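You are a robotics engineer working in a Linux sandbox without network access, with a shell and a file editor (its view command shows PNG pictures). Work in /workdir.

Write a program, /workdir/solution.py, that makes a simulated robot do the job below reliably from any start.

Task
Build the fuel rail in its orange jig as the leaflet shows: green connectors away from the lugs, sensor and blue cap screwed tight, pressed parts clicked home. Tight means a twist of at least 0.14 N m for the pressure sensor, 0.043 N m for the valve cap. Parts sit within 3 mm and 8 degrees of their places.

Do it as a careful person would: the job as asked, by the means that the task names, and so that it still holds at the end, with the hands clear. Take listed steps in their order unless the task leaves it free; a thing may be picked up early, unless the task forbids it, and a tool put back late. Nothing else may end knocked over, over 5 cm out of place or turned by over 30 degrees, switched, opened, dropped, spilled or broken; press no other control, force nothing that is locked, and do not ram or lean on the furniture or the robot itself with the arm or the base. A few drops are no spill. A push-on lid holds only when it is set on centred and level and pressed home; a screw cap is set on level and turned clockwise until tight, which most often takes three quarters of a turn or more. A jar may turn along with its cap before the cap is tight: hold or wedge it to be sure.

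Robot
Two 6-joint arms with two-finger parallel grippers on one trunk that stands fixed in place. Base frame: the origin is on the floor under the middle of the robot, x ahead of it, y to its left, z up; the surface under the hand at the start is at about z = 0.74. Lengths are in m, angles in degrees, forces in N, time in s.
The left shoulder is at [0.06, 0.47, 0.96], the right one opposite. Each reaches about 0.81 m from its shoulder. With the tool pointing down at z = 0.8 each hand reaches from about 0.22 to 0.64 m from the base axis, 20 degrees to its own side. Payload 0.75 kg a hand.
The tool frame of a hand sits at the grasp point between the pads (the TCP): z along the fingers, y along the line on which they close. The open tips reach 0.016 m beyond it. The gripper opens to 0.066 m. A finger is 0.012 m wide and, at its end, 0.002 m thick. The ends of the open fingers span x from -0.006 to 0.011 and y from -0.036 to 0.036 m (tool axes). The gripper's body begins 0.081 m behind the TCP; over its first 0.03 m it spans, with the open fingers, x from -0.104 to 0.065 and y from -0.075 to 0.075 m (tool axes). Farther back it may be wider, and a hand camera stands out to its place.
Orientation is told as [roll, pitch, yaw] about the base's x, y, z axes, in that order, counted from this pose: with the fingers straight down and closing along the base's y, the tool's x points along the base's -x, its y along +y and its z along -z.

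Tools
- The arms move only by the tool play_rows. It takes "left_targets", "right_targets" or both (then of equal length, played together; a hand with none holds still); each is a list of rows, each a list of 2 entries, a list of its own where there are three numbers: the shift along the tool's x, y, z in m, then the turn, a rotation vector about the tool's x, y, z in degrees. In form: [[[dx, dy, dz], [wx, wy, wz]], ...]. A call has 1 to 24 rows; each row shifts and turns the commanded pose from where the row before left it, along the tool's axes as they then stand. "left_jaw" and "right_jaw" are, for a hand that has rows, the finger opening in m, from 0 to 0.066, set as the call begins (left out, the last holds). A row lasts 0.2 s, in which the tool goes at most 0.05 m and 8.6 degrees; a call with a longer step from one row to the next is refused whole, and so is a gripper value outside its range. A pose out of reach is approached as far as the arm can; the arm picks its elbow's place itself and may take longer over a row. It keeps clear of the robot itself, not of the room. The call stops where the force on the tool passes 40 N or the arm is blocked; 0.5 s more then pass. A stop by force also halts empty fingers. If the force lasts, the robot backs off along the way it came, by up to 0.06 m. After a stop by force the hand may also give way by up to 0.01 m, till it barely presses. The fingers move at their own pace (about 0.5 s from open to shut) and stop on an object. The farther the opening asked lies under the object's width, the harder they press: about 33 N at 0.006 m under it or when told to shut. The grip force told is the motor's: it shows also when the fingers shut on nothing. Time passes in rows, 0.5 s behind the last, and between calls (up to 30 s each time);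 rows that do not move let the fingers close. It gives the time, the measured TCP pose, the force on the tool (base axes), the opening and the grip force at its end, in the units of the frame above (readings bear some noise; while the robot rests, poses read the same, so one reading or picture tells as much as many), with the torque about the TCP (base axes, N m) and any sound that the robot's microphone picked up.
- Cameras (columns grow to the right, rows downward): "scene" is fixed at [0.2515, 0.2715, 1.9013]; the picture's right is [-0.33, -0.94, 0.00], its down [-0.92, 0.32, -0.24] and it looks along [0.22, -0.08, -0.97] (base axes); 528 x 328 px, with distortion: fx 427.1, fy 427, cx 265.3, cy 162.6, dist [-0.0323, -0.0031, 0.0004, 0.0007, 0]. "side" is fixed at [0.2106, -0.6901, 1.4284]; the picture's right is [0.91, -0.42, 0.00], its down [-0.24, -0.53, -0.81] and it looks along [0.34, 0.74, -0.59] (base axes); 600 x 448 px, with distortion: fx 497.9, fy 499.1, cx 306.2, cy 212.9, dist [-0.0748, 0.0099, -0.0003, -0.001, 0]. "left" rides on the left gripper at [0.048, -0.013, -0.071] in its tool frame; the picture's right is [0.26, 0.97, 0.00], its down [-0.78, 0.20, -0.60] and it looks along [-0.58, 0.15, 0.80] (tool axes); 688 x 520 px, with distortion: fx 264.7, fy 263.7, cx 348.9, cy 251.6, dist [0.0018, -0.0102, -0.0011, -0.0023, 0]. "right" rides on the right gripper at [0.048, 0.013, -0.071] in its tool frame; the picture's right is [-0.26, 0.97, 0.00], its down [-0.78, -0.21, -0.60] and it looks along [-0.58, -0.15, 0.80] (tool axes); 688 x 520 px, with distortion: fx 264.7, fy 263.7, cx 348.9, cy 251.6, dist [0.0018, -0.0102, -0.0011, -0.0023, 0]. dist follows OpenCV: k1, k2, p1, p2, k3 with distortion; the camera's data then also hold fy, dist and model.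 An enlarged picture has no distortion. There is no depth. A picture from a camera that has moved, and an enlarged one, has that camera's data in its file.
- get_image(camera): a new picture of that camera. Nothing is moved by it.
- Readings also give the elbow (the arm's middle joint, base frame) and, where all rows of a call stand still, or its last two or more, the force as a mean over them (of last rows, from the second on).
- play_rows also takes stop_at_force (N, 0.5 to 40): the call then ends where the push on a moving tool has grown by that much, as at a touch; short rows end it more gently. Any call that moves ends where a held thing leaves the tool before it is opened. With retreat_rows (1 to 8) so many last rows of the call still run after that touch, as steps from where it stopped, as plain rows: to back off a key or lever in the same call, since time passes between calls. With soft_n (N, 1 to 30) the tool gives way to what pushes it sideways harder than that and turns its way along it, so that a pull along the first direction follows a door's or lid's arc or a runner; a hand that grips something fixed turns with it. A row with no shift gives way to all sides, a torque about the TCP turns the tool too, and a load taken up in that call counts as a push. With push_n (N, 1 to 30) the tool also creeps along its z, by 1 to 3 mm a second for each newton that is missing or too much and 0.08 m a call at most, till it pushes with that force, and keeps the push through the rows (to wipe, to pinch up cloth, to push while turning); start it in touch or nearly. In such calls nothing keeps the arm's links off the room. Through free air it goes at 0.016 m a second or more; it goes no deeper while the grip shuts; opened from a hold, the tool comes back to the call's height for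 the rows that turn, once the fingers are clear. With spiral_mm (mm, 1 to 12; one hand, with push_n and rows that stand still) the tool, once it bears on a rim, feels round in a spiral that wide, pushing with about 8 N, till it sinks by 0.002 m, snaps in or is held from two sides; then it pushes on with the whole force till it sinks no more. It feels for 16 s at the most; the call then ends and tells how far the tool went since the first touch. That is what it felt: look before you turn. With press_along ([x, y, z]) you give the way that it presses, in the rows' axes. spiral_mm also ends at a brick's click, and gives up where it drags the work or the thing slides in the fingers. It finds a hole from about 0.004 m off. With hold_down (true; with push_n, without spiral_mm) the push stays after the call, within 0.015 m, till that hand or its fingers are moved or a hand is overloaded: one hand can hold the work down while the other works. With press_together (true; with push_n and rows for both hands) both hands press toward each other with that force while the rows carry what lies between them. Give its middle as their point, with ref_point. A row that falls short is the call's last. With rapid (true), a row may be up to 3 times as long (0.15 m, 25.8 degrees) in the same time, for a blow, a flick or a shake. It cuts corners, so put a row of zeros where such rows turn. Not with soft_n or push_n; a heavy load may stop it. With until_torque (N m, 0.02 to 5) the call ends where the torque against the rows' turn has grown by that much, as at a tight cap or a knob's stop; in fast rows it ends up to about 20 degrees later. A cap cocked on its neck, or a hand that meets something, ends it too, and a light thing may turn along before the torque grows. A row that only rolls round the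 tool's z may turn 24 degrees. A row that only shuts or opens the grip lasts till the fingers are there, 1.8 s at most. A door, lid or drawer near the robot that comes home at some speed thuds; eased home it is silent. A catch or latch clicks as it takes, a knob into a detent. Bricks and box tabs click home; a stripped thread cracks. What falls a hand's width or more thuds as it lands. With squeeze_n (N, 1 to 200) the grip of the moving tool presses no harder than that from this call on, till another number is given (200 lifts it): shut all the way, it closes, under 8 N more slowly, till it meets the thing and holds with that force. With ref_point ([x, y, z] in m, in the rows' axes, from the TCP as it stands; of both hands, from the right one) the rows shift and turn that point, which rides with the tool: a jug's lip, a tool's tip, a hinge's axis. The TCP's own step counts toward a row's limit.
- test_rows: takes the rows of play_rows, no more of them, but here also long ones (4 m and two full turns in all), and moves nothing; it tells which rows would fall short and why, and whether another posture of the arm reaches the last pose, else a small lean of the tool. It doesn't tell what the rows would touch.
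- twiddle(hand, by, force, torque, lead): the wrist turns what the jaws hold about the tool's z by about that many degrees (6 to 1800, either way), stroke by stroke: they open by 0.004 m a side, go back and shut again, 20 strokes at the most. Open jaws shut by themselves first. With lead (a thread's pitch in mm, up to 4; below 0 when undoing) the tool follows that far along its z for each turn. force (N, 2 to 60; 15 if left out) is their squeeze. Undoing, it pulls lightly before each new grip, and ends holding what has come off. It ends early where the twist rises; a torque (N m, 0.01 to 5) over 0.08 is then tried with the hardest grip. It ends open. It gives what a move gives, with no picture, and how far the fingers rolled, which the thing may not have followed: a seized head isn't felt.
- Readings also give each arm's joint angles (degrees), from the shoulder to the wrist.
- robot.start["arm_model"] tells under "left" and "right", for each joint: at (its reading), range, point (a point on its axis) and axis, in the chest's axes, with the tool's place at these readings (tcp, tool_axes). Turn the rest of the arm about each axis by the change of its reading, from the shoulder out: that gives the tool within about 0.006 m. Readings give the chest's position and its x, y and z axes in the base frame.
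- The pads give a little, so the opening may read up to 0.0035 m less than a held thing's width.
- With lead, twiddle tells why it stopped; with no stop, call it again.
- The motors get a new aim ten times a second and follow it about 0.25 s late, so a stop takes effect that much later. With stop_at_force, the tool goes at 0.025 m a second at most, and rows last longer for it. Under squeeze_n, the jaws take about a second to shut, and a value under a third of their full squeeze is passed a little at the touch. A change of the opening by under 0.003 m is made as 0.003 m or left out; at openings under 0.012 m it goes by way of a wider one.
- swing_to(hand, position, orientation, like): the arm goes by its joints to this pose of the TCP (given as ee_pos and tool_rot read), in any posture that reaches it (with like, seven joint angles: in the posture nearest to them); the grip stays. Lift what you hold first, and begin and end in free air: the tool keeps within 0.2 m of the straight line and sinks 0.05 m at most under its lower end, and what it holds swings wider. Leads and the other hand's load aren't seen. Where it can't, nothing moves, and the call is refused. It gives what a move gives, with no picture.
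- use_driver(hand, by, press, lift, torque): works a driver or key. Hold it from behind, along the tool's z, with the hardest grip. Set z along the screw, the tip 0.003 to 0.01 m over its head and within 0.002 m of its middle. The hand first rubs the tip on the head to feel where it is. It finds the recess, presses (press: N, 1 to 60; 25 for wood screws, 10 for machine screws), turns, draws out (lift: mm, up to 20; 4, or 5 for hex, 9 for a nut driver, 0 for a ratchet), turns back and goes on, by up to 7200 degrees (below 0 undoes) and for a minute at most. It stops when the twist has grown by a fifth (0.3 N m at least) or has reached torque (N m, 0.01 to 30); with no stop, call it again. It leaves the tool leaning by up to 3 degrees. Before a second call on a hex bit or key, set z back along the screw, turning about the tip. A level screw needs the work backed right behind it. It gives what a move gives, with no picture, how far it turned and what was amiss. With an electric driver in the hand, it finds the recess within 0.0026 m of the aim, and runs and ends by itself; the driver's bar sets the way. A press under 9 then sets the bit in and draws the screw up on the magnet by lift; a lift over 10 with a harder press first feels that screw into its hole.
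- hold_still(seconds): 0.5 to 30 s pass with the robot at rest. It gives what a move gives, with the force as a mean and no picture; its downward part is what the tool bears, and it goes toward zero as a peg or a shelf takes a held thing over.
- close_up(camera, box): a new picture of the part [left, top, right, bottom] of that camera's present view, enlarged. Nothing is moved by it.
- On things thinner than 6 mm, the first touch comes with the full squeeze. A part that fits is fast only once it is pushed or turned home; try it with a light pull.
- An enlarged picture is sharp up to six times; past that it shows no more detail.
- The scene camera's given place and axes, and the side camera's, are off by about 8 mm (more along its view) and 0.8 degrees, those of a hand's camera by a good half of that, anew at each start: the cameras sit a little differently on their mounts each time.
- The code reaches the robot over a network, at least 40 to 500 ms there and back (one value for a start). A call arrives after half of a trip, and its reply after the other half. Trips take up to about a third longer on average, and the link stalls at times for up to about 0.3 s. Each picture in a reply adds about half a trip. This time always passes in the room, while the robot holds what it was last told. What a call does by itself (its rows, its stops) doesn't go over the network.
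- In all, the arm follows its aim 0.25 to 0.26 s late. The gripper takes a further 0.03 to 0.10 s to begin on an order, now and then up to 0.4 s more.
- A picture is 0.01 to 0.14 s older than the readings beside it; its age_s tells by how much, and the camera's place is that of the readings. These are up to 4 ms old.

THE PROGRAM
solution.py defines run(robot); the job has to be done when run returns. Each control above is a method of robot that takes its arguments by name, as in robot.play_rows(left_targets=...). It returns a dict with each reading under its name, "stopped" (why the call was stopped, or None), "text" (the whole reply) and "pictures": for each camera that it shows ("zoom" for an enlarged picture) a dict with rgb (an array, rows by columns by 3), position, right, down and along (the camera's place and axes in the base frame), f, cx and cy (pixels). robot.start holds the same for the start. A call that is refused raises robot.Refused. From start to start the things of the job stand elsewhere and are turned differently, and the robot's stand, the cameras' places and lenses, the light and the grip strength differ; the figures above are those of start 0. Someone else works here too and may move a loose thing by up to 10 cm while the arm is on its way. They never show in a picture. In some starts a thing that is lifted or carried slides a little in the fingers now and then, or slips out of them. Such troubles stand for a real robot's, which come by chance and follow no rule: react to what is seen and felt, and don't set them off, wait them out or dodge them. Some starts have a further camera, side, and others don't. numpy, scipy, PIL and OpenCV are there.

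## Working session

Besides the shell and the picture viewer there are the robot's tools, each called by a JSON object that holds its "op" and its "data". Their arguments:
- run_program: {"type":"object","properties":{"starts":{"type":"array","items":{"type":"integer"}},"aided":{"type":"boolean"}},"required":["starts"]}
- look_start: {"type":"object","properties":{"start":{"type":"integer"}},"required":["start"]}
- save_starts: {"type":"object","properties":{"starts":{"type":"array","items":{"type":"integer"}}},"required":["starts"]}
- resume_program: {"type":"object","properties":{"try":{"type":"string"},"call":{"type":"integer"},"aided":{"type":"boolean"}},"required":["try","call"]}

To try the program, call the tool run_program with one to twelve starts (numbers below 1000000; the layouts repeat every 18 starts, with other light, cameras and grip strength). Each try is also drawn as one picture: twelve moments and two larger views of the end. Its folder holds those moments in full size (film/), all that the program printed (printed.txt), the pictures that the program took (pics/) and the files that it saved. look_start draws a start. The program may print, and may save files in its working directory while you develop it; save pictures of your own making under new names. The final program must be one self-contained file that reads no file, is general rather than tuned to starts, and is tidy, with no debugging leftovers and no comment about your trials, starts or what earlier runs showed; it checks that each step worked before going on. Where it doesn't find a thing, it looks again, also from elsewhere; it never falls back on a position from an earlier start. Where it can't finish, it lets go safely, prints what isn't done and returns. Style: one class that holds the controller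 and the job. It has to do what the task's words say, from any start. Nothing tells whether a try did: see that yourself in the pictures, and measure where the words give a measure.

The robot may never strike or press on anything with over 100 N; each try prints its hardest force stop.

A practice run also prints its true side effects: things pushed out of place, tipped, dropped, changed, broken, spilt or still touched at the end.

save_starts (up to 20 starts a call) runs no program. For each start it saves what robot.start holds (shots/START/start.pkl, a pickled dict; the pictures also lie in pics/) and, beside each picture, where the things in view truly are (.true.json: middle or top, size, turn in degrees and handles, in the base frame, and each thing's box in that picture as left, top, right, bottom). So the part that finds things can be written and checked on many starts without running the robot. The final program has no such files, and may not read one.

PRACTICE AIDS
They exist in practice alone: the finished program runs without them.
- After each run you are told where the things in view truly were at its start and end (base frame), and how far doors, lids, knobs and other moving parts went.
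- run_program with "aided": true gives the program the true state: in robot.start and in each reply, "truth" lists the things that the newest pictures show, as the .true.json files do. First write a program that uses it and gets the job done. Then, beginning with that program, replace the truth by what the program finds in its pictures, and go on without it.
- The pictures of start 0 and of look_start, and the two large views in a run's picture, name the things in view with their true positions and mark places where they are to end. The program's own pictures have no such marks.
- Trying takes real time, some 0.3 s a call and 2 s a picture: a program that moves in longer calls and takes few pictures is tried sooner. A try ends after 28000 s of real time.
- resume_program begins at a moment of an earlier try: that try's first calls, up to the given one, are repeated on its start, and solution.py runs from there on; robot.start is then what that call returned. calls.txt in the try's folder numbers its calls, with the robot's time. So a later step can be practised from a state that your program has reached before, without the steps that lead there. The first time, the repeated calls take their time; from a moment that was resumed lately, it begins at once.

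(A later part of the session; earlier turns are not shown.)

```bash
cd /workdir; cat src/d_control.py
```

```text
# ---------------------------------------------------------------- controller and job

PICTURE = np.array([688.0, 520.0])
MAP_CORNER, MAP_SIZE = np.array([-1000, -700]), (1500, 2000)
ARM_DOUBT = np.r_[60, 60, 8, np.array([0.5, 0.5, 4, 2, 1, 1, 4, 3, 4]) * DEG, 0.5, 0.4, 0.7, np.array([0.3] * 3) * DEG]
POSE_NOISE = scatter(0.3, 0.08)
SAG = np.array([0, 0.225, 0.13, 1.0, 0.6, 1.0]) * DEG
FRICTION = np.array([0.15, 0.7, 0.33, 0.25, 0.25, 0.25]) * DEG
OPEN = 66.0
WEIGHTS = {'rail': 4.0}
SQUEEZES = {'ring': 4}
PUSHES = {'rail': 9, 'valve cap': 7, 'sensor': 7, 'ring': 7, 'nozzle cap': 7}
PITCHES = {'valve cap': 1.2, 'sensor': 1.5}
KEYED, LYING, LAID = ('rail', 'injector'), ('injector', 'sensor', 'bush'), ('rail', 'ring', 'nozzle cap')
HANDING, SETTING = 2.5, 3.5
RIM = 1.3
SLIP_TWIST, SENSOR_TWIST = 0.09, 0.26
HEXAGON_HEIGHT, HEXAGON_OPENING = 17.0, 36.0
COUNTS = {'injector': 4, 'ring': 4, 'nozzle cap': 4, 'bush': 2}
LIKELY, SURE = 0.45, 0.55


def leaflet():
    """The steps in their order: what goes where, how far it has to go in, and the drawing and pose of its host."""
    def step(kind, host, x, y, entry, seat):
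        return Record(kind=kind, host=host, seat=host[1] @ shift(x, y, seat), depth=entry - seat,
                      short=0.0, part=None, done=False)

    rail = DRAWINGS['rail'], RAIL_SEAT
    injectors = [step('injector', rail, x, 0, 32, 21) for x in CUPS]
    nozzles = [(DRAWINGS['injector'], injector.seat) for injector in injectors]
    return [step('rail', (FIXTURE, np.eye(4)), 0, 0, 39, 26), step('inlet cap', rail, 179, 0, 58, 43),
            step('damper', rail, 93, 0, 28, 17.5), step('valve cap', rail, -93, 0, 36, 28.4),
            step('sensor', rail, 0, 0, 28, 19.6), *[step('bush', rail, x, LUG_HOLE, 10, 2.8) for x in (-93, 93)], *injectors,
            *[step('ring', nozzle, 0, 0, 78.3, 55) for nozzle in nozzles],
            *[step('nozzle cap', nozzle, 0, 0, 78.3, 65) for nozzle in nozzles]]


class FuelRailJob:
    """Calibrates both arms on the jig, finds the parts and builds them in, in the leaflet's order."""

    def __init__(self, robot):
        self.robot, self.reading = robot, robot.start
        self.rng = np.random.default_rng(0)
        self.base = shift(z=-TABLE_HEIGHT)
        self.fixed, self.barred = [], np.zeros(MAP_SIZE, np.uint8)
        self.parts = [Record(kind=kind, drawing=shape, weight=WEIGHTS.get(kind, 0.2), pose=None)
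                      for kind, shape in DRAWINGS.items() for _ in range(COUNTS.get(kind, 1))]
        self.steps, self.maps, self.clicked = leaflet(), {}, False
        self.arms = [self.new_arm(name, side) for name, side in SIDES.items()]

    # ------------------------------------------------------------ readings and calibration

    def new_arm(self, name, side):
        shoulder = shift(*np.round(np.array(self.reading['chest position']) * 1000) + [60, -470 * side, 0])
        arm = Record(name=name, side=side, shoulder=shoulder, errors=np.zeros(18), doubt=np.diag(ARM_DOUBT ** 2),
                     sightings=[], bias=np.zeros((2, 6)), grey=np.full(3, 128.0), held=None, jaw=OPEN)
        self.read(arm)
        arm.command = arm.told
        arm.camera = arm.told_camera = inverse(shoulder @ links(side, arm.q)[-1]) @ \
            self.camera_pose(self.reading['pictures'][name])
        return arm

    @staticmethod
    def camera_pose(picture):
        axes = Rotation.from_matrix(np.c_[picture['right'], picture['down'], picture['along']]).as_matrix()
        return frame(axes, np.array(picture['position']) * 1000)

    def read(self, arm):
        """Takes the newest readings; the tool's pose is told more finely than the joints, so both are used."""
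        name = arm.name
        rotation = Rotation.from_euler('xyz', self.reading[name + '_tool_rot'], degrees=True).as_matrix()
        arm.told = frame(rotation @ FINGERS_DOWN, np.array(self.reading[name + '_ee_pos']) * 1000)
        q = np.delete(self.reading[name + '_joint angles'], 2) * DEG
        frames = arm.shoulder @ links(arm.side, q)
        weights = np.repeat([0.0075, 1], 3)
        slopes = adjoint(frame(frames[-1, :3, :3].T, 0)) @ jacobian(arm.side, frames, frames[-1, :3, 3])
        arm.q = q + np.linalg.lstsq(np.vstack([slopes * weights[:, None], np.eye(6)]),
                                    np.r_[difference(frames[-1], arm.told) * weights, np.zeros(6)], rcond=None)[0]
        arm.opening = self.reading[name + '_grip_width'] * 1000

    def call(self, control, **arguments):
        self.reading = getattr(self.robot, control)(**arguments)
        self.clicked |= any(line.startswith('heard') and ('snap' in line or 'click' in line)
                            for line in self.reading['text'].splitlines())
        for arm in self.arms:
            self.read(arm)
        return self.reading

    def frames(self, arm, q):
        """The true frames of the joints and the tool at these joint readings."""
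        frames = self.base @ arm.shoulder @ nudge(arm.errors[:6]) @ links(arm.side, q + arm.errors[6:12])
        frames[-1] = frames[-1] @ nudge(arm.errors[12:])
        return frames

    def pose(self, arm, q=None):
        return self.frames(arm, arm.q if q is None else q)[-1]

    def shoulder(self, arm):
        return self.frames(arm, arm.q)[0, :3, 3]

    def joints(self, arm, poses):
        """The joint readings that truly bring the tool to these poses, and whether the arm can take them."""
        root = self.base @ arm.shoulder @ nudge(arm.errors[:6])
        q, reached = joints_for(arm.side, inverse(root) @ poses @ inverse(nudge(arm.errors[12:])))
        q = q - arm.errors[6:12]
        return q, reached & ((q > JOINT_LIMITS[0]) & (q < JOINT_LIMITS[1])).all(-1)

    def camera_slopes(self, arm, q):
        """The camera's pose, and how it changes with each of the arm's errors."""
        frames = self.frames(arm, q)
        camera = frames[-1] @ arm.camera
        slopes = np.c_[adjoint(inverse(camera) @ self.base @ arm.shoulder @ nudge(arm.errors[:6])),
                       adjoint(frame(camera[:3, :3].T, 0)) @ jacobian(arm.side, frames, camera[:3, 3]),
                       adjoint(inverse(arm.camera))]
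        return camera, slopes

    def calibrate(self, arm, rounds):
        """Fits the arm's errors to all its sightings of the jig, trusting those less that stand out."""
        for _ in range(rounds):
            normal, pull = np.diag(ARM_DOUBT ** -2.0), -arm.errors / ARM_DOUBT ** 2
            for sighting in arm.sightings:
                camera, slopes = self.camera_slopes(arm, sighting.q)
                miss = difference(camera, sighting.camera)
                weight = sighting.weight / (1 + (rounds == 1) * miss @ sighting.weight @ miss / 30)
                normal += slopes.T @ weight @ slopes
                pull += slopes.T @ weight @ miss
            arm.doubt = np.linalg.inv(normal)
            arm.errors = arm.errors + arm.doubt @ pull

    # ------------------------------------------------------------ pictures

    def picture(self, arm, points=None, zoom=1.0, middle=PICTURE / 2):
        """A view from the arm's camera, enlarged round a pixel, or round points of the world as far as they fit."""
        if points is not None:
            in_camera = carried(inverse(self.pose(arm) @ arm.camera), np.reshape(points, (-1, 3)))
            pixels = project(self.lenses[arm.name], in_camera)
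            middle = (pixels.min(0) + pixels.max(0)) / 2
            zoom = np.clip((PICTURE / (np.ptp(pixels, axis=0) + 1)).min(), 1, zoom)
        corner = np.clip(middle - PICTURE / zoom / 2, 0, PICTURE - PICTURE / zoom)
        box = np.r_[corner, corner + PICTURE / zoom].round().tolist()
        return self.view_of(arm, self.robot.close_up(camera=arm.name, box=box)['pictures']['zoom'])

    def view_of(self, arm, shot):
        tool = inverse(arm.shoulder) @ self.camera_pose(shot) @ inverse(arm.told_camera)
        view = Record(arm=arm, q=joints_for(arm.side, tool)[0], opening=arm.opening, focal=shot['f'],
                      centre=np.array([shot['cx'], shot['cy']]), masked=np.ones(shot['rgb'].shape[:2], np.uint8))
        view.pose = self.pose(arm, view.q) @ arm.camera
        view.masked[4:-4, 4:-4] = 0
        for side in (1, -1):
            for k in range(len(FINGER) - 1):
                corners = carried(inverse(arm.camera), finger_corners(side, arm.opening, FINGER[k:k + 2]))
                fill(view.masked, project(view, corners), 1)
        view.masked = cv2.dilate(view.masked, np.ones((7, 7), np.uint8))
        pixels = np.argwhere(view.masked[::12, ::12] == 0) * 12
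        spots = on_level(view, pixels[:, ::-1], 0.0)
        on_table = (self.heights(spots, 20) == 0) & self.on_bench(spots)
        if on_table.sum() > 150:
            arm.grey = np.median(shot['rgb'][tuple(pixels[on_table].T)], axis=0) + 1.0
        view.tones = tones_of(shot['rgb'], arm.grey)
        return view

    def on_bench(self, points, margin=0.0):
        x, y, _ = np.moveaxis(carried(inverse(self.base), points), -1, 0)
        return (x > 200 + margin) & (x < 820 - margin) & (abs(y) < 690 - margin)

    def find_camera(self, arm):
        """Finds where the camera sits on its hand from the fingers' edges at three openings."""
        shots = []
        for opening in (OPEN, 45.0, 24.0):
            self.grip(arm, opening)
            view = self.picture(arm, carried(self.pose(arm), (0, 0, 5)), 2.2)
            view.masked[4:-4, 4:-4] = 0
            shots.append((view, fingertip_drawing(arm.opening)))
        doubt, best = scatter(3.5, 0.5), None
        to_camera = adjoint(inverse(arm.told_camera))
        for view, fingers in shots[:2] * 2:
            view.pose = arm.told_camera
            at_middle = adjoint(shift(*-fingers.middle) @ arm.told_camera)
            pose = search(view, fingers, np.eye(4), at_middle @ doubt @ at_middle.T, self.rng)
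            fits = []
            for other, drawn in shots:
                other.pose = arm.told_camera
                at_middle = adjoint(shift(*-drawn.middle) @ arm.told_camera)
                fits.append(refine([other], drawn, pose, at_middle @ scatter(3.5, 0.3) @ at_middle.T,
                                   (5, 3, 2, 1.5, 1.2), expected=np.eye(4)))
            score = np.mean([fit.score for fit in fits])
            if best is None or score > best.score:
                evidence = sum(fit.evidence for fit in fits) + to_camera.T @ np.linalg.inv(doubt) @ to_camera * 1e-3
                step = np.linalg.solve(evidence, sum(fit.evidence @ difference(pose, fit.pose) for fit in fits))
                best = Record(score=score, pose=pose @ nudge(step))
            if best.score > 0.7:
                break
        arm.camera = inverse(best.pose) @ arm.told_camera
        return best.score

    def sight_jig(self, view, doubt=None):
        """Looks for the jig in a view; where it is found, the view's pose and the arm's calibration are mended."""
        arm = view.arm
        view.pose, slopes = self.camera_slopes(arm, view.q)
        to_middle = adjoint(shift(*-FIXTURE.middle) @ view.pose)
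        if doubt is None:
            doubt = to_middle @ (slopes @ arm.doubt @ slopes.T + 4 * POSE_NOISE) @ to_middle.T
        blockers = self.blockers()
        for attempt in range(3):
            start = np.eye(4)
            if attempt or np.trace(doubt[:3, :3]) > 3:
                start = search(view, FIXTURE, start, doubt * (1 + attempt), self.rng, blockers)
            fit = refine([view], FIXTURE, start, doubt * 9, (2, 1.5, 1, 1, 0.8), blockers, np.eye(4))
            if fit.count < 60:
                break
            if fit.score > 0.66:
                view.pose = inverse(fit.pose) @ view.pose
                to_camera = adjoint(view.pose)
                doubt = np.linalg.inv(to_camera.T @ fit.evidence @ to_camera + np.linalg.inv(scatter(50, 10)))
                arm.sightings.append(Record(q=view.q, camera=view.pose, weight=np.linalg.inv(doubt + POSE_NOISE)))
                self.calibrate(arm, 3 if len(arm.sightings) < 5 else 1)
                return True
        return False

    # ------------------------------------------------------------ room to move

    def blockers(self, but=None):
        return [(part.drawing, part.pose) for part in self.parts if part is not but and part.pose is not None]

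    def heights(self, points, margin, but=None):
        """The height of the highest thing within a margin of each point."""
        things = self.fixed + self.blockers(but)
        state = b''.join(pose.round(1).tobytes() for _, pose in things)
        if state not in self.maps:
            heights = self.barred.copy()
            hulls = [carried(pose, hull) for shape, pose in things for hull in shape.hulls]
            for hull in sorted(hulls, key=lambda corners: corners[:, 2].max()):
                fill(heights, hull[:, :2] - MAP_CORNER, int(np.clip(hull[:, 2].max().round(), 0, 255)))
            self.maps = dict(list(self.maps.items())[-1:] + [(state, {0: heights})])
        maps = self.maps[state]
        if margin not in maps:
            maps[margin] = cv2.dilate(maps[0], disc(margin) if margin < 8 else square(2 * margin + 1))
        cells = np.clip((points[..., :2] - MAP_CORNER).round().astype(int), 0, np.array(MAP_SIZE[::-1]) - 1)
        return maps[margin][cells[..., 1], cells[..., 0]]

    def headroom(self, poses, points, margin, but=None, floor=0):
        """How high the lowest of some points that ride with the tool stays over what lies under it."""
        spots = points @ np.swapaxes(poses[..., :3, :3], -1, -2) + poses[..., None, :3, 3]
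        heights = self.heights(spots, margin, but)
        return (spots[..., 2] - np.where(heights == 255, 330, np.maximum(heights, floor, dtype=float))).min(-1)

    @contextmanager
    def as_built(self, steps):
        """For the while, the parts of these steps count as standing in their seats."""
        fixed, self.fixed = self.fixed, self.fixed + [(DRAWINGS[step.kind], step.seat) for step in steps]
        yield
        self.fixed = fixed

    def riders(self, arm):
        """Points on the hand and on what it holds."""
        points = [fingers(max(arm.jaw, arm.opening))[::3], HAND_SKIN[::2]]
        if arm.held:
            points.append(carried(arm.held.in_hand, arm.held.drawing.skin))
        return np.vstack(points)

    # ------------------------------------------------------------ motion

    def yielding(self, arm, q, force, point):
        """How far the joints give under a force at a point of the tool frame."""
        frames = self.frames(arm, q)
        return jacobian(arm.side, frames, carried(frames[-1], point))[:3].T @ force / JOINT_STIFFNESS

    def lag(self, arm, q, way):
        """How far the joints stay off their aim after moving one way (1, -1) or while they rest (0)."""
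        sag = SAG * weight_torques(arm.side, q)
        if arm.held:
            sag = sag + self.yielding(arm, q, (0, 0, -arm.held.weight), arm.held.in_hand[:3, 3])
        return sag - way * (FRICTION + [0, 0.3, 0, 0, 0, 0] * abs(sag)) + arm.bias[0] + way * arm.bias[1]

    def send(self, arm, aims, **options):
        """Plays joint aims as rows; tells whether they ran through."""
        poses, last = [], arm.command
        for aim in aims:
            pose = arm.shoulder @ links(arm.side, aim)[-1]
            step = difference(last, pose)
            count = int(max(np.linalg.norm(step[:3]) / 49, np.linalg.norm(step[3:]) / (8.5 * DEG))) + 1
            poses += [last @ nudge(step * (k + 1) / count) for k in range(count)]
            last = pose
        for batch in np.array_split(poses, (len(poses) + 23) // 24):
            steps = [difference(a, b) for a, b in zip([arm.command, *batch], batch)]
            rows = [[(step[:3] / 1000).tolist(), (step[3:] / DEG).tolist()] for step in steps]
            reply = self.call('play_rows', **{arm.name + '_targets': rows, arm.name + '_jaw': arm.jaw / 1000},
                              **options)
            arm.command = batch[-1]
            if reply['stopped'] or np.linalg.norm(arm.command[:3, 3] - arm.told[:3, 3]) > 45:
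                arm.command = arm.told
                self.anchor(arm)
                return False
        return True

    def anchor(self, arm):
        """Orders the arm to where it is: this takes off any push, and makes its commanded pose known anew."""
        aim = arm.q - self.lag(arm, arm.q, 0)
        pose = arm.shoulder @ links(arm.side, aim)[-1]
        angles = Rotation.from_matrix(pose[:3, :3] @ FINGERS_DOWN).as_euler('xyz', degrees=True)
        with suppress(self.robot.Refused):
            self.call('swing_to', hand=arm.name, position=(pose[:3, 3] / 1000).tolist(), orientation=angles.tolist(),
                      like=np.insert(aim / DEG, 2, 0).tolist())
            arm.command = pose

    def overloaded(self, arm, q):
        return arm.held is not None and shoulder_load(q, arm.held.weight) > SHOULDER_LIFTS + 0.25

    def spared(self, arm, path):
        """Far out, the shoulder holds a heavy load but can't raise it: there the elbow has to make the height."""
        eased = [arm.q]
        for q in path:
            if q[1] < eased[-1][1] and self.overloaded(arm, eased[-1]):
                wanted, held = self.frames(arm, q), np.r_[q[0], eased[-1][1], q[2:]]
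                for _ in range(4):
                    elbow, wrist = self.frames(arm, held)[[2, 4], :3, 3]
                    held[2] += (wrist[2] - wanted[4, 2, 3]) / np.linalg.norm((wrist - elbow)[:2])
                    held[2] = max(held[2], JOINT_LIMITS[0, 2] + 5 * DEG)
                q = self.joints(arm, shift(*(self.frames(arm, held)[4, :3, 3] - wanted[4, :3, 3])) @ wanted[-1])[0]
                q[1] = held[1]
            eased.append(q)
        return eased[1:]

    def aims(self, arm, path, push=0.0):
        """Aims that lead each joint along a path by its friction, and press the fingertips down; the last way too."""
        aims, way = [], np.zeros(6)
        for last, q in zip([arm.q, *path], path):
            way = np.clip(way + (q - last) / (0.03 * DEG), -1, 1)
            aims.append(q - self.lag(arm, q, way) + self.yielding(arm, q, (0, 0, -push), (PAD_X, 0, TIP)))
        return aims, way

    def drive(self, arm, path, exact=False):
        """Takes the joints along a path, and leaves them where they don't creep."""
        if exact:
            self.anchor(arm)
        path = self.spared(arm, path)
        (aims, way), last = self.aims(arm, path), path[-1]
        moved = abs(last - arm.q) > 0.25 * DEG
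        arrived = self.send(arm, aims + aims[-1:] * (2 if exact else 1) + [last - self.lag(arm, last, 0)])
        if arrived and exact:
            miss = np.clip(arm.q - last, -0.4 * DEG, 0.4 * DEG) * moved
            arm.bias += 0.1 * np.array([miss, miss * way])
        return arrived

    def straight(self, arm, start, goal, step):
        """The joint path along a straight line of the tool."""
        way = difference(start, goal)
        count = int(max(np.linalg.norm(way[:3]) / step, np.linalg.norm(way[3:]) / (min(step / 4, 7) * DEG))) + 1
        return list(self.joints(arm, np.array([start @ nudge(way * (k + 1) / count) for k in range(count)]))[0])

    def move(self, arm, goal, step=20.0, exact=False):
        return self.drive(arm, self.straight(arm, self.pose(arm), goal, step), exact)

    def crossing(self, arm, start, goal, count):
        """The joint path from one pose to another; the rail is kept level on it, by turning about the wrist."""
        path = np.linspace(*self.joints(arm, np.array([start, goal]))[0], count + 1)
        if not arm.held or arm.held.kind != 'rail':
            return list(path)
        wrists = np.array([self.pose(arm, q) for q in path]) @ shift(z=-HAND)
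        up = wrists[:, :3, :3] @ arm.held.in_hand[:3, 2]
        wrists[1:-1, :3, :3] = (Rotation.from_rotvec(np.cross(up, (0, 0, 1))).as_matrix() @ wrists[:, :3, :3])[1:-1]
        return list(self.joints(arm, wrists @ shift(z=HAND))[0])

    def route(self, arm, goal):
        """The joint path up, across as low as is safe, and down to a pose, and how much headroom it lacks."""
        start, riders = self.pose(arm), self.riders(arm)
        level, lack = min(start[2, 3], goal[2, 3]), 0.0
        pace, floor = (0.6, 0) if arm.held and arm.held.kind == 'rail' else (1.0, 25)
        for _ in range(8):
            level += np.clip(lack + 2, 8, 60) * (lack > 0)
            tops = [shift(z=max(level - pose[2, 3], 0)) @ pose for pose in (start, goal)]
            probes = np.array([self.pose(arm, q) for q in self.spared(arm, self.crossing(arm, *tops, 20))])
            steps = np.array([difference(u, v) for u, v in zip(probes, probes[1:])])
            length = np.linalg.norm(steps[:, :3], axis=1).sum()
            lack = min(22, 8 + length / 8) - self.headroom(probes, riders, 20, floor=floor * (length > 150)).min()
            if lack <= 0:
                break
        count = int(max(length / 42, np.linalg.norm(steps[:, 3:], axis=1).sum() / (7.8 * DEG)) / pace) + 1
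        path = self.straight(arm, start, tops[0], 35 * pace) if tops[0][2, 3] > start[2, 3] else []
        path += self.crossing(arm, *tops, count)[1:]
        if tops[1][2, 3] > goal[2, 3]:
            path += self.straight(arm, tops[1], goal, 30 * pace)
        before = path[-2] if len(path) > 1 else arm.q
        return path[:-1] + [0.75 * path[-1] + 0.25 * before, path[-1]], lack

    def travel(self, arm, goal, exact=False, alone=True):
        """Goes to a pose after the other arm has made room; a stop by the joints' friction is tried again."""
        if alone:
            self.park(self.other(arm))
        for _ in range(4):
            arrived = self.drive(arm, self.route(arm, goal)[0], exact)
            if arrived or self.slipped(arm):
                return not self.slipped(arm)
        return False

    def grip(self, arm, opening, **options):
        arm.jaw = opening
        still = [[[0, 0, 0], [0, 0, 0]]]
        self.call('play_rows', **{arm.name + '_targets': still, arm.name + '_jaw': opening / 1000}, **options)

    def park(self, arm):
        pose = self.base @ frame(FINGERS_DOWN, (250, -600 * arm.side, TABLE_HEIGHT + 270))
        if np.linalg.norm(self.pose(arm)[:3, 3] - pose[:3, 3]) > 40:
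            self.travel(arm, pose, alone=False)

    def other(self, arm):
        return self.arms[arm is self.arms[0]]

    def facing(self, arm, point, distance, turns, aside=-0.12):
        """Tool poses, turned as given, from which the camera sees a point just past the fingertips."""
        poses = np.array(turns)
        poses[..., :3, 3] = point - poses[..., :3, :3] @ (arm.camera[:3, 3] + distance * unit(np.array([aside, 0, 1])))
        return poses
```

```bash
cd /workdir; cat src/e_setup.py src/f_find.py
```

```text
    # ------------------------------------------------------------ getting ready

    def find_jig(self, arm):
        """Looks along the bench for the jig, and makes its frame that of the work."""
        for x, y, yaw in ((450, 0, 0), (450, 150, 0), (400, -100, 30), (520, 100, -30), (350, 300, 0)):
            turned_hand = self.base @ turn('z', yaw * DEG) @ turn('y', -8 * DEG) @ frame(FINGERS_DOWN, 0)
            spot = carried(self.base, (x, -y * arm.side, TABLE_HEIGHT))
            pose = self.facing(arm, spot, 330, turned_hand)
            self.travel(arm, pose)
            view = self.picture(arm)
            guess = jig_guess(view)
            if guess.score < 0.2:
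                continue
            before, self.base = self.base, inverse(guess.pose) @ self.base
            if not self.fixed:
                if self.sight_jig(view, scatter((12, 12, 10), (3, 3, 2.5))):
                    self.fixed = [(FIXTURE, np.eye(4))]
                    return True
            else:
                view.pose = inverse(guess.pose) @ view.pose
                found = self.sight_jig(view, scatter((12, 12, 10), (3, 3, 2.5)))
                if found:
                    self.base = before
                    self.calibrate(arm, 4)
                    return True
            self.base = before
        return False

    def study_jig(self, arm, count):
        """Looks at the jig from the poses that teach most about the arm's errors."""
        for _ in range(2 * count):
            if len(arm.sightings) >= count:
                break
            yaw, heading = self.rng.uniform(-np.pi, np.pi, (2, 300))
            turns = turn('z', heading) @ turn('x', self.rng.uniform(0, 45, 300) * DEG) @ turn('z', yaw)
            spots = np.c_[self.rng.uniform(-230, 230, 300), np.zeros((300, 2))]
            poses = self.facing(arm, spots, 230, turns @ frame(FINGERS_DOWN, 0))
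            q, reached = self.joints(arm, poses)
            reached &= (self.headroom(poses, self.riders(arm), 40) > 60) & (abs(q[:, 3]) < 100 * DEG)
            gains = []
            for option in q[reached][:50]:
                slopes = self.camera_slopes(arm, option)[1]
                gain = np.linalg.slogdet(slopes @ arm.doubt @ slopes.T + POSE_NOISE)[1]
                gains.append(gain - 0.5 * abs(option - arm.q).max())
            self.travel(arm, poses[reached][np.argmax(gains)])
            self.sight_jig(self.picture(arm))

    def get_ready(self):
        self.lenses = {name: Record(focal=shot['f'], centre=np.array([shot['cx'], shot['cy']]))
                       for name, shot in self.reading['pictures'].items()}
        for arm in self.arms:
            self.anchor(arm)
        for arm in self.arms:
            self.travel(arm, self.base @ frame(FINGERS_DOWN, (330, -330 * arm.side, TABLE_HEIGHT + 230)))
            self.find_camera(arm)
            self.grip(arm, OPEN)
            if not self.find_jig(arm):
                return False
            behind = carried(self.base, block(inverse(self.base)[0, 3] + 170, 1300, -900, 900, 0, 1))
            fill(self.barred, behind[:, :2] - MAP_CORNER, 255)
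            self.maps = {}
            self.study_jig(arm, 8)
        return True

    # ------------------------------------------------------------ finding the parts

    def ground(self, point):
        """The height of what a loose part at this point rests on: the table or the plate of the jig."""
        return 8.0 if abs(point[0]) < 215 and abs(point[1] - 9) < 49 else 0.3

    def map_clutter(self, views):
        """Bars the back of the bench where no view shows it bare; the leaflet there leans away from its foot."""
        cell, size = 4.0, (215, 400)
        to_base, corner = inverse(self.base @ shift(z=TABLE_HEIGHT)), np.array([140.0, -800.0])
        bare = np.zeros(size[::-1], bool)
        for view in views:
            light, a, b = np.moveaxis(view.tones, -1, 0)
            odd = ((light > 0.25) | (np.hypot(a, b) > 0.25)) & (silhouette(view, self.fixed) == 0)
            seen_from = Record(**{**vars(view), 'pose': to_base @ view.pose})
            odd, shown = plan_view(seen_from, np.float32(odd), 0.0, corner, size, cell)
            odd = cv2.morphologyEx(np.uint8(shown & (odd > 0.5)), cv2.MORPH_CLOSE, square(5)) | ~shown
            bare |= shown & (cv2.morphologyEx(odd, cv2.MORPH_OPEN, square(9)) == 0)
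        x = corner[0] + cell * np.arange(size[0])
        barred = np.maximum.accumulate((~bare & (x > to_base[0, 3] + 170)) | (x > 810), axis=1)
        heights = np.uint8(np.minimum(barred * (15 + 2 * cell * np.cumsum(barred, axis=1)), 255))
        heights[:, 0] = 200
        to_map = shift(*-MAP_CORNER) @ inverse(to_base) @ shift(*corner) @ np.diag([cell, cell, 1, 1])
        self.barred = cv2.warpAffine(heights, to_map[:2, [0, 1, 3]], MAP_SIZE[::-1], flags=cv2.INTER_NEAREST,
                                     borderMode=cv2.BORDER_REPLICATE)
        self.maps = {}

    def in_the_open(self, point):
        column, row = (point[:2] - MAP_CORNER).astype(int)
        return bool(self.on_bench(point)) and self.barred[row, column] == 0

    def guesses(self, kind, view, pixel):
        """The least misfit, and the likeliest poses, of a resting part whose mark is at this pixel."""
        shape, mark = DRAWINGS[kind], MARKS[kind][1]
        slid = []
        for pose in resting_turns(kind):
            lowest, anchor = carried(pose, shape.corners)[:, 2].min(), carried(pose, mark)
            spot = on_level(view, pixel, anchor[2] - lowest)
            spot = on_level(view, pixel, anchor[2] - lowest + self.ground(spot))
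            slid.append(slide(view, shape, shift(*(spot - anchor)) @ pose, 15 if kind == 'damper' else 7))
        misfits, poses = zip(*sorted(slid, key=lambda guess: guess[0]))
        standing = [pose for pose in poses[4:] if abs(pose[2, 2]) > 0.99 and kind != 'rail']
        return misfits[0] + 0.4 * (1 - showing(view, shape, poses[0])), list(poses[:4]) + standing

    def recognise(self, kind, view, guesses, views):
        """The best fit, in all the views, that grows from guesses made in one of them."""
        shape, best, blockers = DRAWINGS[kind], Record(merit=0.0), self.fixed + self.blockers()
        for guess in guesses:
            doubt = self.rest_doubt(guess, 3)
            pose = refine([view], shape, guess, doubt, (3, 2, 1.5), self.fixed).pose
            others = [other for other in views if showing(other, shape, pose) > 0.2]
            fit = refine(others, shape, pose, doubt, (4, 3, 2, 1.5, 1, 1), self.fixed, guess)
            share, count = agreement(others, shape, fit.pose, blockers)
            fit.merit = share * min(1, 0.55 + 0.3 * count) - 0.01 * fit.stray
            best = max(best, fit, key=lambda option: option.merit)
        return best

    @staticmethod
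    def rest_doubt(pose, height):
        """How far a resting part may be from a guess: one that stands is level, one that lies may lean."""
        standing = abs(pose[2, 2]) > 0.99
        doubt = scatter((3, 3, 0.3), (0.3, 0.3, 5)) if standing else scatter((3, 3, height), 7)
        to_part = adjoint(frame(pose[:3, :3].T, 0))
        return to_part @ doubt @ to_part.T

    def candidates(self, kind, views):
        """The patches in the views that may be a part of this kind, the best first."""
        paint, _, least, _ = MARKS[kind]
        found, screened = [], []
        for view in views:
            found += [Record(view=view, pixel=pixel, spot=on_level(view, pixel, 12.0), size=min(area / least, 3))
                      for pixel, area in patches(view, paint, self.blockers()) if least < area < 14 * least]
        for patch in sorted(found, key=lambda option: -option.size * self.rng.uniform(1, 1.1)):
            near = [other.misfit for other in screened if np.linalg.norm(other.spot - patch.spot) < 15]
            if len(near) < 3 and min(near, default=1) > 0.3 and len(screened) < 100 and self.in_the_open(patch.spot):
                patch.misfit, patch.guesses = self.guesses(kind, patch.view, patch.pixel)
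                screened.append(patch)
        return sorted([patch for patch in screened if patch.misfit < 0.8], key=lambda option: option.misfit)

    def find_parts(self, views):
        """Gives the parts whose places aren't known the best fits in these views."""
        def take(fit, least):
            if lost and fit.merit > least:
                middle = carried(fit.pose, DRAWINGS[kind].middle)
                if all(np.linalg.norm(carried(pose, shape.middle) - middle) > 8 for shape, pose in self.blockers()):
                    lost.pop().pose = fit.pose

        for view in views:
            view.distances = edge_distances(view.tones)
        for kind in MARKS:
            lost, fits = [part for part in self.parts if part.kind == kind and part.pose is None], []
            for patch in self.candidates(kind, views) if lost else []:
                column, row = np.int32(patch.pixel)
                if lost and len(fits) < 16 and not silhouette(patch.view, self.blockers())[row, column]:
                    fits.append(self.recognise(kind, patch.view, patch.guesses, views))
                    take(fits[-1], SURE)
            for doubtful in sorted(fits, key=lambda option: -option.merit):
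                take(doubtful, LIKELY)

    def scan(self, around=None, reach=2000.0):
        """Views that show the bench, or the part of it round a point, twice over."""
        grid = np.meshgrid(np.arange(240, 790, 20), np.arange(-670, 680, 20), TABLE_HEIGHT)
        cells = carried(self.base, np.stack(grid, -1).reshape(-1, 3))
        wanted = 2.0 * (np.linalg.norm(cells - (0 if around is None else around), axis=1) < reach)
        nearest = np.argmin([np.linalg.norm(cells - self.shoulder(arm), axis=1) for arm in self.arms], axis=0)
        views = []
        for k, arm in enumerate(self.arms):
            for _ in range(8):
                own = np.flatnonzero((nearest == k) & (wanted > 0))
                if (wanted[own] ** 2).sum() < min(60, reach / 5) or arm.held:
                    break
                lean, heading, yaw = self.rng.uniform((0, -np.pi, -np.pi), (35 * DEG, np.pi, np.pi), (500, 3)).T
                turns = turn('z', heading) @ turn('x', lean) @ turn('z', yaw) @ frame(FINGERS_DOWN, 0)
                poses = self.facing(arm, cells[self.rng.choice(own, 500)], 340, turns, -0.25)
                q, usable = self.joints(arm, poses)
                usable &= (self.headroom(poses, self.riders(arm), 30) > 30) & (abs(q[:, 3]) < 90 * DEG)
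                cameras = poses[usable] @ arm.camera
                sight = cells - cameras[:, None, :3, 3]
                pixels = project(self.lenses[arm.name], sight @ cameras[:, :3, :3])
                shown = (abs(pixels - (344, 128)) < (325, 112)).all(-1) & (unit(sight)[..., 2] < -0.72)
                gains = shown @ (wanted ** 2 * np.where(nearest == k, 1, 0.5)) / (4 + abs(q[usable] - arm.q).max(1))
                self.travel(arm, poses[usable][gains.argmax()])
                wanted = np.maximum(wanted - shown[gains.argmax()], 0)
                views += [self.picture(arm, zoom=1.8, middle=(x, 0)) for x in (0, PICTURE[0])]
        return views

    def survey(self, around=None, reach=2000.0):
        views = self.scan(around, reach)
        for view in views:
            self.sight_jig(view)
        if not self.blockers() and around is None:
            self.map_clutter(views)
        self.find_parts(views)

    def look_for(self, part):
        """Searches the bench round the place where a part has gone missing."""
        spot, part.pose = carried(part.pose, part.drawing.middle) * (1, 1, 0), None
        for reach in (60 + part.drawing.radius, 160 + part.drawing.radius):
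            if part.pose is None:
                self.survey(spot, reach)

    def follow(self, view, shape, pose, doubt, blockers):
        """The fit of a drawing that is expected near a pose; it is searched for more widely if it isn't there."""
        view.distances = edge_distances(view.tones)
        best, scale = Record(merit=-1.0), view.focal / np.linalg.norm(carried(pose, shape.middle) - view.pose[:3, 3])
        for spread in (0, 2, 12):
            start = search(view, shape, pose, doubt * spread, self.rng, blockers) if spread else pose
            fit = refine([view], shape, start, doubt * max(spread / 2, 1), (0.8 * scale, 0.5 * scale, 3, 2, 1.5, 1.5),
                         blockers, pose)
            fit.merit = agreement([view], shape, fit.pose, blockers)[0] - 0.003 * spread
            best = max(best, fit, key=lambda option: option.merit)
            if best.merit > 0.62:
                break
        return best

    def framing(self, part, pose, margin):
        """Points that frame a part, or the middle of a long one, with a margin."""
        corners = part.drawing.corners
        low, high = np.maximum(corners.min(0), -80) - margin, np.minimum(corners.max(0), 80) + margin
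        return carried(pose, block(*np.c_[low, high].ravel()))

    def examine(self, arm, part):
        """Mends a resting part's pose from a close view; tells whether it was there."""
        view = self.picture(arm, self.framing(part, part.pose, 8), 3)
        fit = self.follow(view, part.drawing, part.pose, self.rest_doubt(part.pose, 0.8),
                          self.fixed + self.blockers(part))
        if fit.merit > LIKELY:
            part.pose = fit.pose
        return fit.merit > LIKELY

    @staticmethod
    def grip_doubt(part, adrift):
        """How far a held part may be from where it is thought to be, in a hand whose own place is this uncertain."""
        to_middle = adjoint(shift(*-part.drawing.middle) @ inverse(part.in_hand) @ shift(PAD_X, 0, BITES[0][0]))
        return to_middle @ (scatter((0.6, 0.3, 1.0), (1.5, 4.0, 2.0)) + scatter(adrift, 0)) @ to_middle.T

    def examine_held(self, arm, view):
        """Mends the pose of the part in the hand; tells whether it was seen."""
        part, tool = arm.held, view.pose @ inverse(arm.camera)
        fit = self.follow(view, part.drawing, tool @ part.in_hand, self.grip_doubt(part, 0.0), [])
        if fit.merit > LIKELY:
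            part.in_hand = inverse(tool) @ fit.pose
        return fit.merit > LIKELY
```

```bash
cd /workdir; cat src/g_handle.py
```

```text
    # ------------------------------------------------------------ choosing grasps

    def effort(self, arm, poses, spans, part):
        """How awkward and how tight tool poses are, with the fingers shut and open as far as their spans tell."""
        lean, (q, usable) = np.pi - slant(poses), self.joints(arm, poses)
        usable &= lean < 52 * DEG
        stretched = (shoulder_load(q, part.weight) > SHOULDER_LIFTS) * (1 + np.maximum(8 - q[:, 2] / 8 / DEG, 0) ** 2)
        cost, spans = np.where(usable, 2 * lean + strain(q) + stretched, np.inf), np.broadcast_to(spans, (len(q), 2))
        for shut, wide in np.unique(spans[usable], axis=0):
            rows = (spans == (shut, wide)).all(1)
            for opening, margin, price in ((wide, 1, np.inf), (shut, 1, np.inf), (wide, 3, 1.5), (wide, 6, 0.4)):
                rows &= np.isfinite(cost)
                cost[rows] += np.where(self.headroom(poses[rows], fingers(opening), margin, part) < 0.8, price, 0)
            room = self.headroom(poses[rows], HAND_SKIN, 8, part)
            cost[rows] += np.where(room < 6, np.inf, np.maximum(25 - room, 0) / 25)
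        return cost

    def delivery_effort(self, arm, poses):
        """The effort of taking what the arm holds to these tool poses."""
        cost = self.effort(arm, poses, grasps_of(arm.held.kind).spans[arm.held.grasp], arm.held)
        if self.overloaded(arm, arm.q):
            cost[self.joints(arm, poses)[0][:, 1] < arm.q[1] + 0.5 * DEG] = np.inf
        return cost

    @staticmethod
    def askew(kind, leans):
        """The drawback of fitting a part whose axis leans against the hand's."""
        return 0.0 if kind == 'rail' else np.where(abs(leans) < 41 * DEG, (leans / (12 * DEG)) ** 2, np.inf)

    @staticmethod
    def over_a_stroke(kind, costs):
        """From the efforts at each spin, the worst in the quarter turn that a screwed part has to make from there."""
        return np.max([np.roll(costs, k, -1) for k in range(7)], axis=0) if kind in PITCHES else costs

    def fitting_efforts(self, part, seat):
        """For each arm and grasp, the effort of fitting the part with it."""
        grasps = grasps_of(part.kind)
        drawbacks = np.where(grasps.ends == TOP, grasps.drawbacks + self.askew(part.kind, grasps.leans), np.inf)
        costs, rows = np.array([drawbacks, drawbacks]), np.isfinite(drawbacks)
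        for arm, cost in zip(self.arms, costs):
            cost[rows] += self.effort(arm, seat @ inverse(grasps.poses[rows]), grasps.spans[rows], part)
            if part.kind not in KEYED:
                spun = self.over_a_stroke(part.kind, cost.reshape(-1, len(SPINS)))
                cost[:] = np.repeat(spun.min(1), len(SPINS))
        return costs

    def picking_efforts(self, part, pose, fitting):
        """For each arm and grasp, the effort of picking the part up at a pose and of all that has to follow."""
        grasps, costs = grasps_of(part.kind), []
        poses, stands = pose @ inverse(grasps.poses), (part.kind not in LYING) & (abs(grasps.leans) < 41 * DEG)
        for arm, own, other in zip(self.arms, fitting, fitting[::-1]):
            too_far = shoulder_load(self.joints(arm, poses)[0], part.weight) > SHOULDER_LIFTS
            handing = np.where((grasps.ends == FOOT) & (abs(grasps.leans) > 55 * DEG), HANDING + other.min(), np.inf)
            setting = SETTING + np.where(stands | (part.kind == 'rail'), 0, HANDING) + fitting.min()
            costs.append(self.effort(arm, poses, grasps.spans, part) + grasps.drawbacks +
                         np.where(too_far, setting + SETTING, np.min([own, handing, setting], axis=0)))
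        return np.array(costs)

    def plan_meeting(self, giver, fitting):
        """The other arm's best grasp on what the giver holds, its effort, and where the giver should hold it out."""
        part, taker, best = giver.held, self.other(giver), Record(cost=np.inf)
        grasps, costs = grasps_of(part.kind), fitting[self.arms.index(taker)].copy()
        takes, rows = part.in_hand @ inverse(grasps.poses), np.argsort(costs)[:150]
        for opening in np.unique(grasps.openings[rows]):
            same = rows[grasps.openings[rows] == opening]
            points = np.vstack([fingers(opening), fingers(opening - 9), HAND_SKIN[::2]])
            points = points @ np.swapaxes(takes[same, :3, :3], 1, 2) + takes[same, None, :3, 3]
            gaps = distance_from(hand_hulls(giver.opening + 3), points).min(1)
            costs[same] += np.where(gaps > 1.5, 4 / np.maximum(gaps, 1.5), np.inf)
        lean, heading, yaw = self.rng.uniform((0, -np.pi, -np.pi), (80 * DEG, np.pi, np.pi), (4000, 3)).T
        spots = carried(self.base, self.rng.uniform((290, -90, 80), (460, 90, 190), (4000, 3)) + (0, 0, TABLE_HEIGHT))
        poses = shift(*spots.T) @ turn('z', heading) @ turn('x', lean) @ turn('z', yaw) @ frame(FINGERS_DOWN, 0)
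        for grasp in rows[np.argsort(costs[rows])[:8]]:
            cost, hands = costs[grasp] + spots[:, 2] / 150, ((giver, poses), (taker, poses @ takes[grasp]))
            for arm, options in hands:
                q, usable = self.joints(arm, options)
                cost = cost + np.where(usable, strain(q) + 0.3 * (np.pi - slant(options)) ** 4, np.inf)
            for k in np.argsort(cost)[:20]:
                if cost[k] < best.cost and all(self.headroom(options[k], self.riders(arm), 30) > 25
                                               for arm, options in hands):
                    best = Record(cost=cost[k], grasp=grasp, pose=poses[k], fitting=costs[grasp])
        return best

    def rests_for(self, part):
        """The turns in which a held part is best set down: steady, with the fingers side by side over the table."""
        tilts = (0,) if part.kind in ('rail', 'ring') else (0, 90, 180)
        spins = {'rail': 360, 'injector': 180, 'sensor': 60}.get(part.kind, 15)
        rests = np.array([turn('y', tilt * DEG) @ turn('z', spin * DEG) for tilt in tilts
                          for spin in range(0, 360, spins)])
        rests[:, 2, 3] = 0.3 - (part.drawing.corners @ rests[:, 2, :3].T).min(0)
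        hands = rests @ inverse(part.in_hand)
        awry = abs(hands[:, 2, 1]) + 9 * (np.pi - slant(hands) > 52 * DEG) + (part.kind in LYING) * abs(rests[:, 2, 2])
        return rests[awry < awry.min() + 0.1]

    def plan_setting(self, arm, fitting):
        """A free place on the table for what the arm holds, from which it is best taken further."""
        part, rests, count = arm.held, self.rests_for(arm.held), 20000
        spots = np.c_[self.rng.uniform(240, 700, count), self.rng.normal(0, 260, count), np.zeros(count)]
        poses = shift(*(carried(self.base, spots) * (1, 1, 0)).T) @ turn('z', self.rng.uniform(0, 2 * np.pi, count)) @ \
            rests[self.rng.integers(len(rests), size=count)]
        q, usable = self.joints(arm, poses @ inverse(part.in_hand))
        usable &= (strain(q) < 4) & (q[:, 1] > (arm.q[1] if self.overloaded(arm, arm.q) else -np.pi))
        poses, swings = poses[usable][:2500], abs(q - arm.q).max(1)[usable][:2500]
        points = part.drawing.skin[::3] @ np.swapaxes(poses[:, :3, :3], 1, 2) + poses[:, None, :3, 3]
        free = ((self.heights(points, 22) == 0) & self.on_bench(points, 30)).all(1)
        poses = poses[free]
        costs = self.delivery_effort(arm, poses @ inverse(part.in_hand)) / 2 + swings[free]
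        rows = [k for k in np.argsort(costs + self.rng.uniform(0, 1.2, len(costs)))[:40] if np.isfinite(costs[k])]
        with self.as_built(self.steps[:self.last_step(part)]):
            rows.sort(key=lambda k: costs[k] + self.picking_efforts(part, poses[k], fitting).min())
        return next((pose for pose in poses[rows]
                     if self.route(arm, shift(z=20) @ pose @ inverse(part.in_hand))[1] < 8), None)

    # ------------------------------------------------------------ handling

    def slipped(self, arm):
        """Whether the fingers have shut on nothing where they should hold a part."""
        return arm.held is not None and arm.opening < grasps_of(arm.held.kind).widths[arm.held.grasp] - 6

    def standoff(self, arm, pose, part):
        """A pose back along the tool's axis, with room for the hand, from which the camera sees the work."""
        poses = pose @ shift(z=-np.arange(50, 130, 10))
        return poses[np.argmax(self.headroom(poses, self.riders(arm), 5, part) > 6)]

    def close_on(self, arm, part, grasp, pose):
        """Comes in along the tool's axis and shuts the fingers on a part; gives its pose in the hand, if it is there."""
        grasps = grasps_of(part.kind)
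        arm.jaw, planned = grasps.openings[grasp], grasps.poses[grasp]
        goal = pose @ inverse(planned)
        near = goal @ shift(z=-30)
        if self.drive(arm, self.straight(arm, self.pose(arm), near, 20) + self.straight(arm, near, goal, 6), True):
            spot = carried(inverse(planned), (PAD_X, 0, BITES[0][0]))
            miss = carried(inverse(self.pose(arm)) @ pose, spot) - carried(planned, spot)
            self.grip(arm, 0.0, squeeze_n=SQUEEZES.get(part.kind, 200))
            if -6 < arm.opening - grasps.widths[grasp] < 2.5:
                return shift(*miss * (1, 0, 1)) @ planned
        self.grip(arm, grasps.openings[grasp])
        self.move(arm, self.pose(arm) @ shift(z=-40), 12)
        return None

    def let_go(self, arm, back=40):
        """Opens the fingers and draws them back along their axis."""
        part, arm.held = arm.held, None
        self.grip(arm, max(grasps_of(part.kind).openings[part.grasp], arm.jaw))
        self.move(arm, self.pose(arm) @ shift(z=-back), 12)

    def take(self, part, fitting):
        """Grips a part with the grasp that suits what follows, after a close look at it; gives the arm that has it."""
        grasps, arm = grasps_of(part.kind), None
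        for _ in range(4):
            costs, poses = self.picking_efforts(part, part.pose, fitting), part.pose @ inverse(grasps.poses)
            if arm:
                swings = np.arccos(np.clip(((poses[:, :3, :3] * self.pose(arm)[:3, :3]).sum((1, 2)) - 1) / 2, -1, 1))
                costs += 0.7
                costs[self.arms.index(arm)] += np.minimum(swings, 0.7) - 0.7
            index, grasp = np.unravel_index(costs.argmin(), costs.shape)
            if np.isinf(costs.min()):
                return None
            if arm is self.arms[index] and swings[grasp] < 0.7:
                break
            arm = self.arms[index]
            arm.jaw = min(grasps.openings[grasp] + 20, OPEN)
            self.travel(arm, self.standoff(arm, poses[grasp], part))
            if not self.examine(arm, part):
                self.look_for(part)
                return None
        in_hand = self.close_on(arm, part, grasp, part.pose)
        if in_hand is None:
            return None
        arm.held, part.in_hand, part.grasp, part.pose = part, in_hand, grasp, None
        return arm

    def pick(self, part, fitting):
        arm = self.take(part, fitting)
        if arm:
            self.move(arm, shift(z=30) @ self.pose(arm), 8)
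        return arm

    def still_holds(self, arm):
        """Tells whether the part is still in the hand; one that has slipped out is looked for."""
        if self.slipped(arm):
            part, arm.held = arm.held, None
            part.pose = self.pose(arm) @ part.in_hand
            self.grip(arm, grasps_of(part.kind).openings[part.grasp])
            self.move(arm, shift(z=50) @ self.pose(arm), 15)
            self.look_for(part)
        return arm.held is not None

    def put_down(self, arm, fitting):
        """Sets the held part on a free place of the table; tells whether there was one."""
        part, pose = arm.held, self.plan_setting(arm, fitting)
        if pose is not None and self.travel(arm, shift(z=20) @ pose @ inverse(part.in_hand)):
            self.examine_held(arm, self.picture(arm, self.framing(part, self.pose(arm) @ part.in_hand, 8), 3))
            self.move(arm, pose @ inverse(part.in_hand), 4, True)
            part.pose = pose
            self.let_go(arm)
        return pose is not None

    def hand_over(self, giver, meeting):
        """The giver holds the part out by its foot, and the other hand takes it by its top."""
        part, taker = giver.held, self.other(giver)
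        grasps = grasps_of(part.kind)
        if not self.travel(giver, meeting.pose):
            return
        pose = self.pose(giver) @ part.in_hand
        goal, taker.jaw = pose @ inverse(grasps.poses[meeting.grasp]), min(grasps.openings[meeting.grasp] + 20, OPEN)
        self.travel(taker, goal @ shift(z=-130), alone=False)
        self.move(taker, goal @ shift(z=-50), 30)
        view = self.picture(taker, self.framing(part, pose, 8), 3)
        fit = self.follow(view, part.drawing, pose, self.grip_doubt(part, 1.0),
                          [(fingertip_drawing(giver.opening), self.pose(giver))])
        in_hand = self.close_on(taker, part, meeting.grasp, fit.pose) if fit.merit > LIKELY else None
        if in_hand is None:
            self.move(taker, goal @ shift(z=-130), 30)
            return
        self.let_go(giver, 110)
        taker.held, part.in_hand, part.grasp = part, in_hand, meeting.grasp
```

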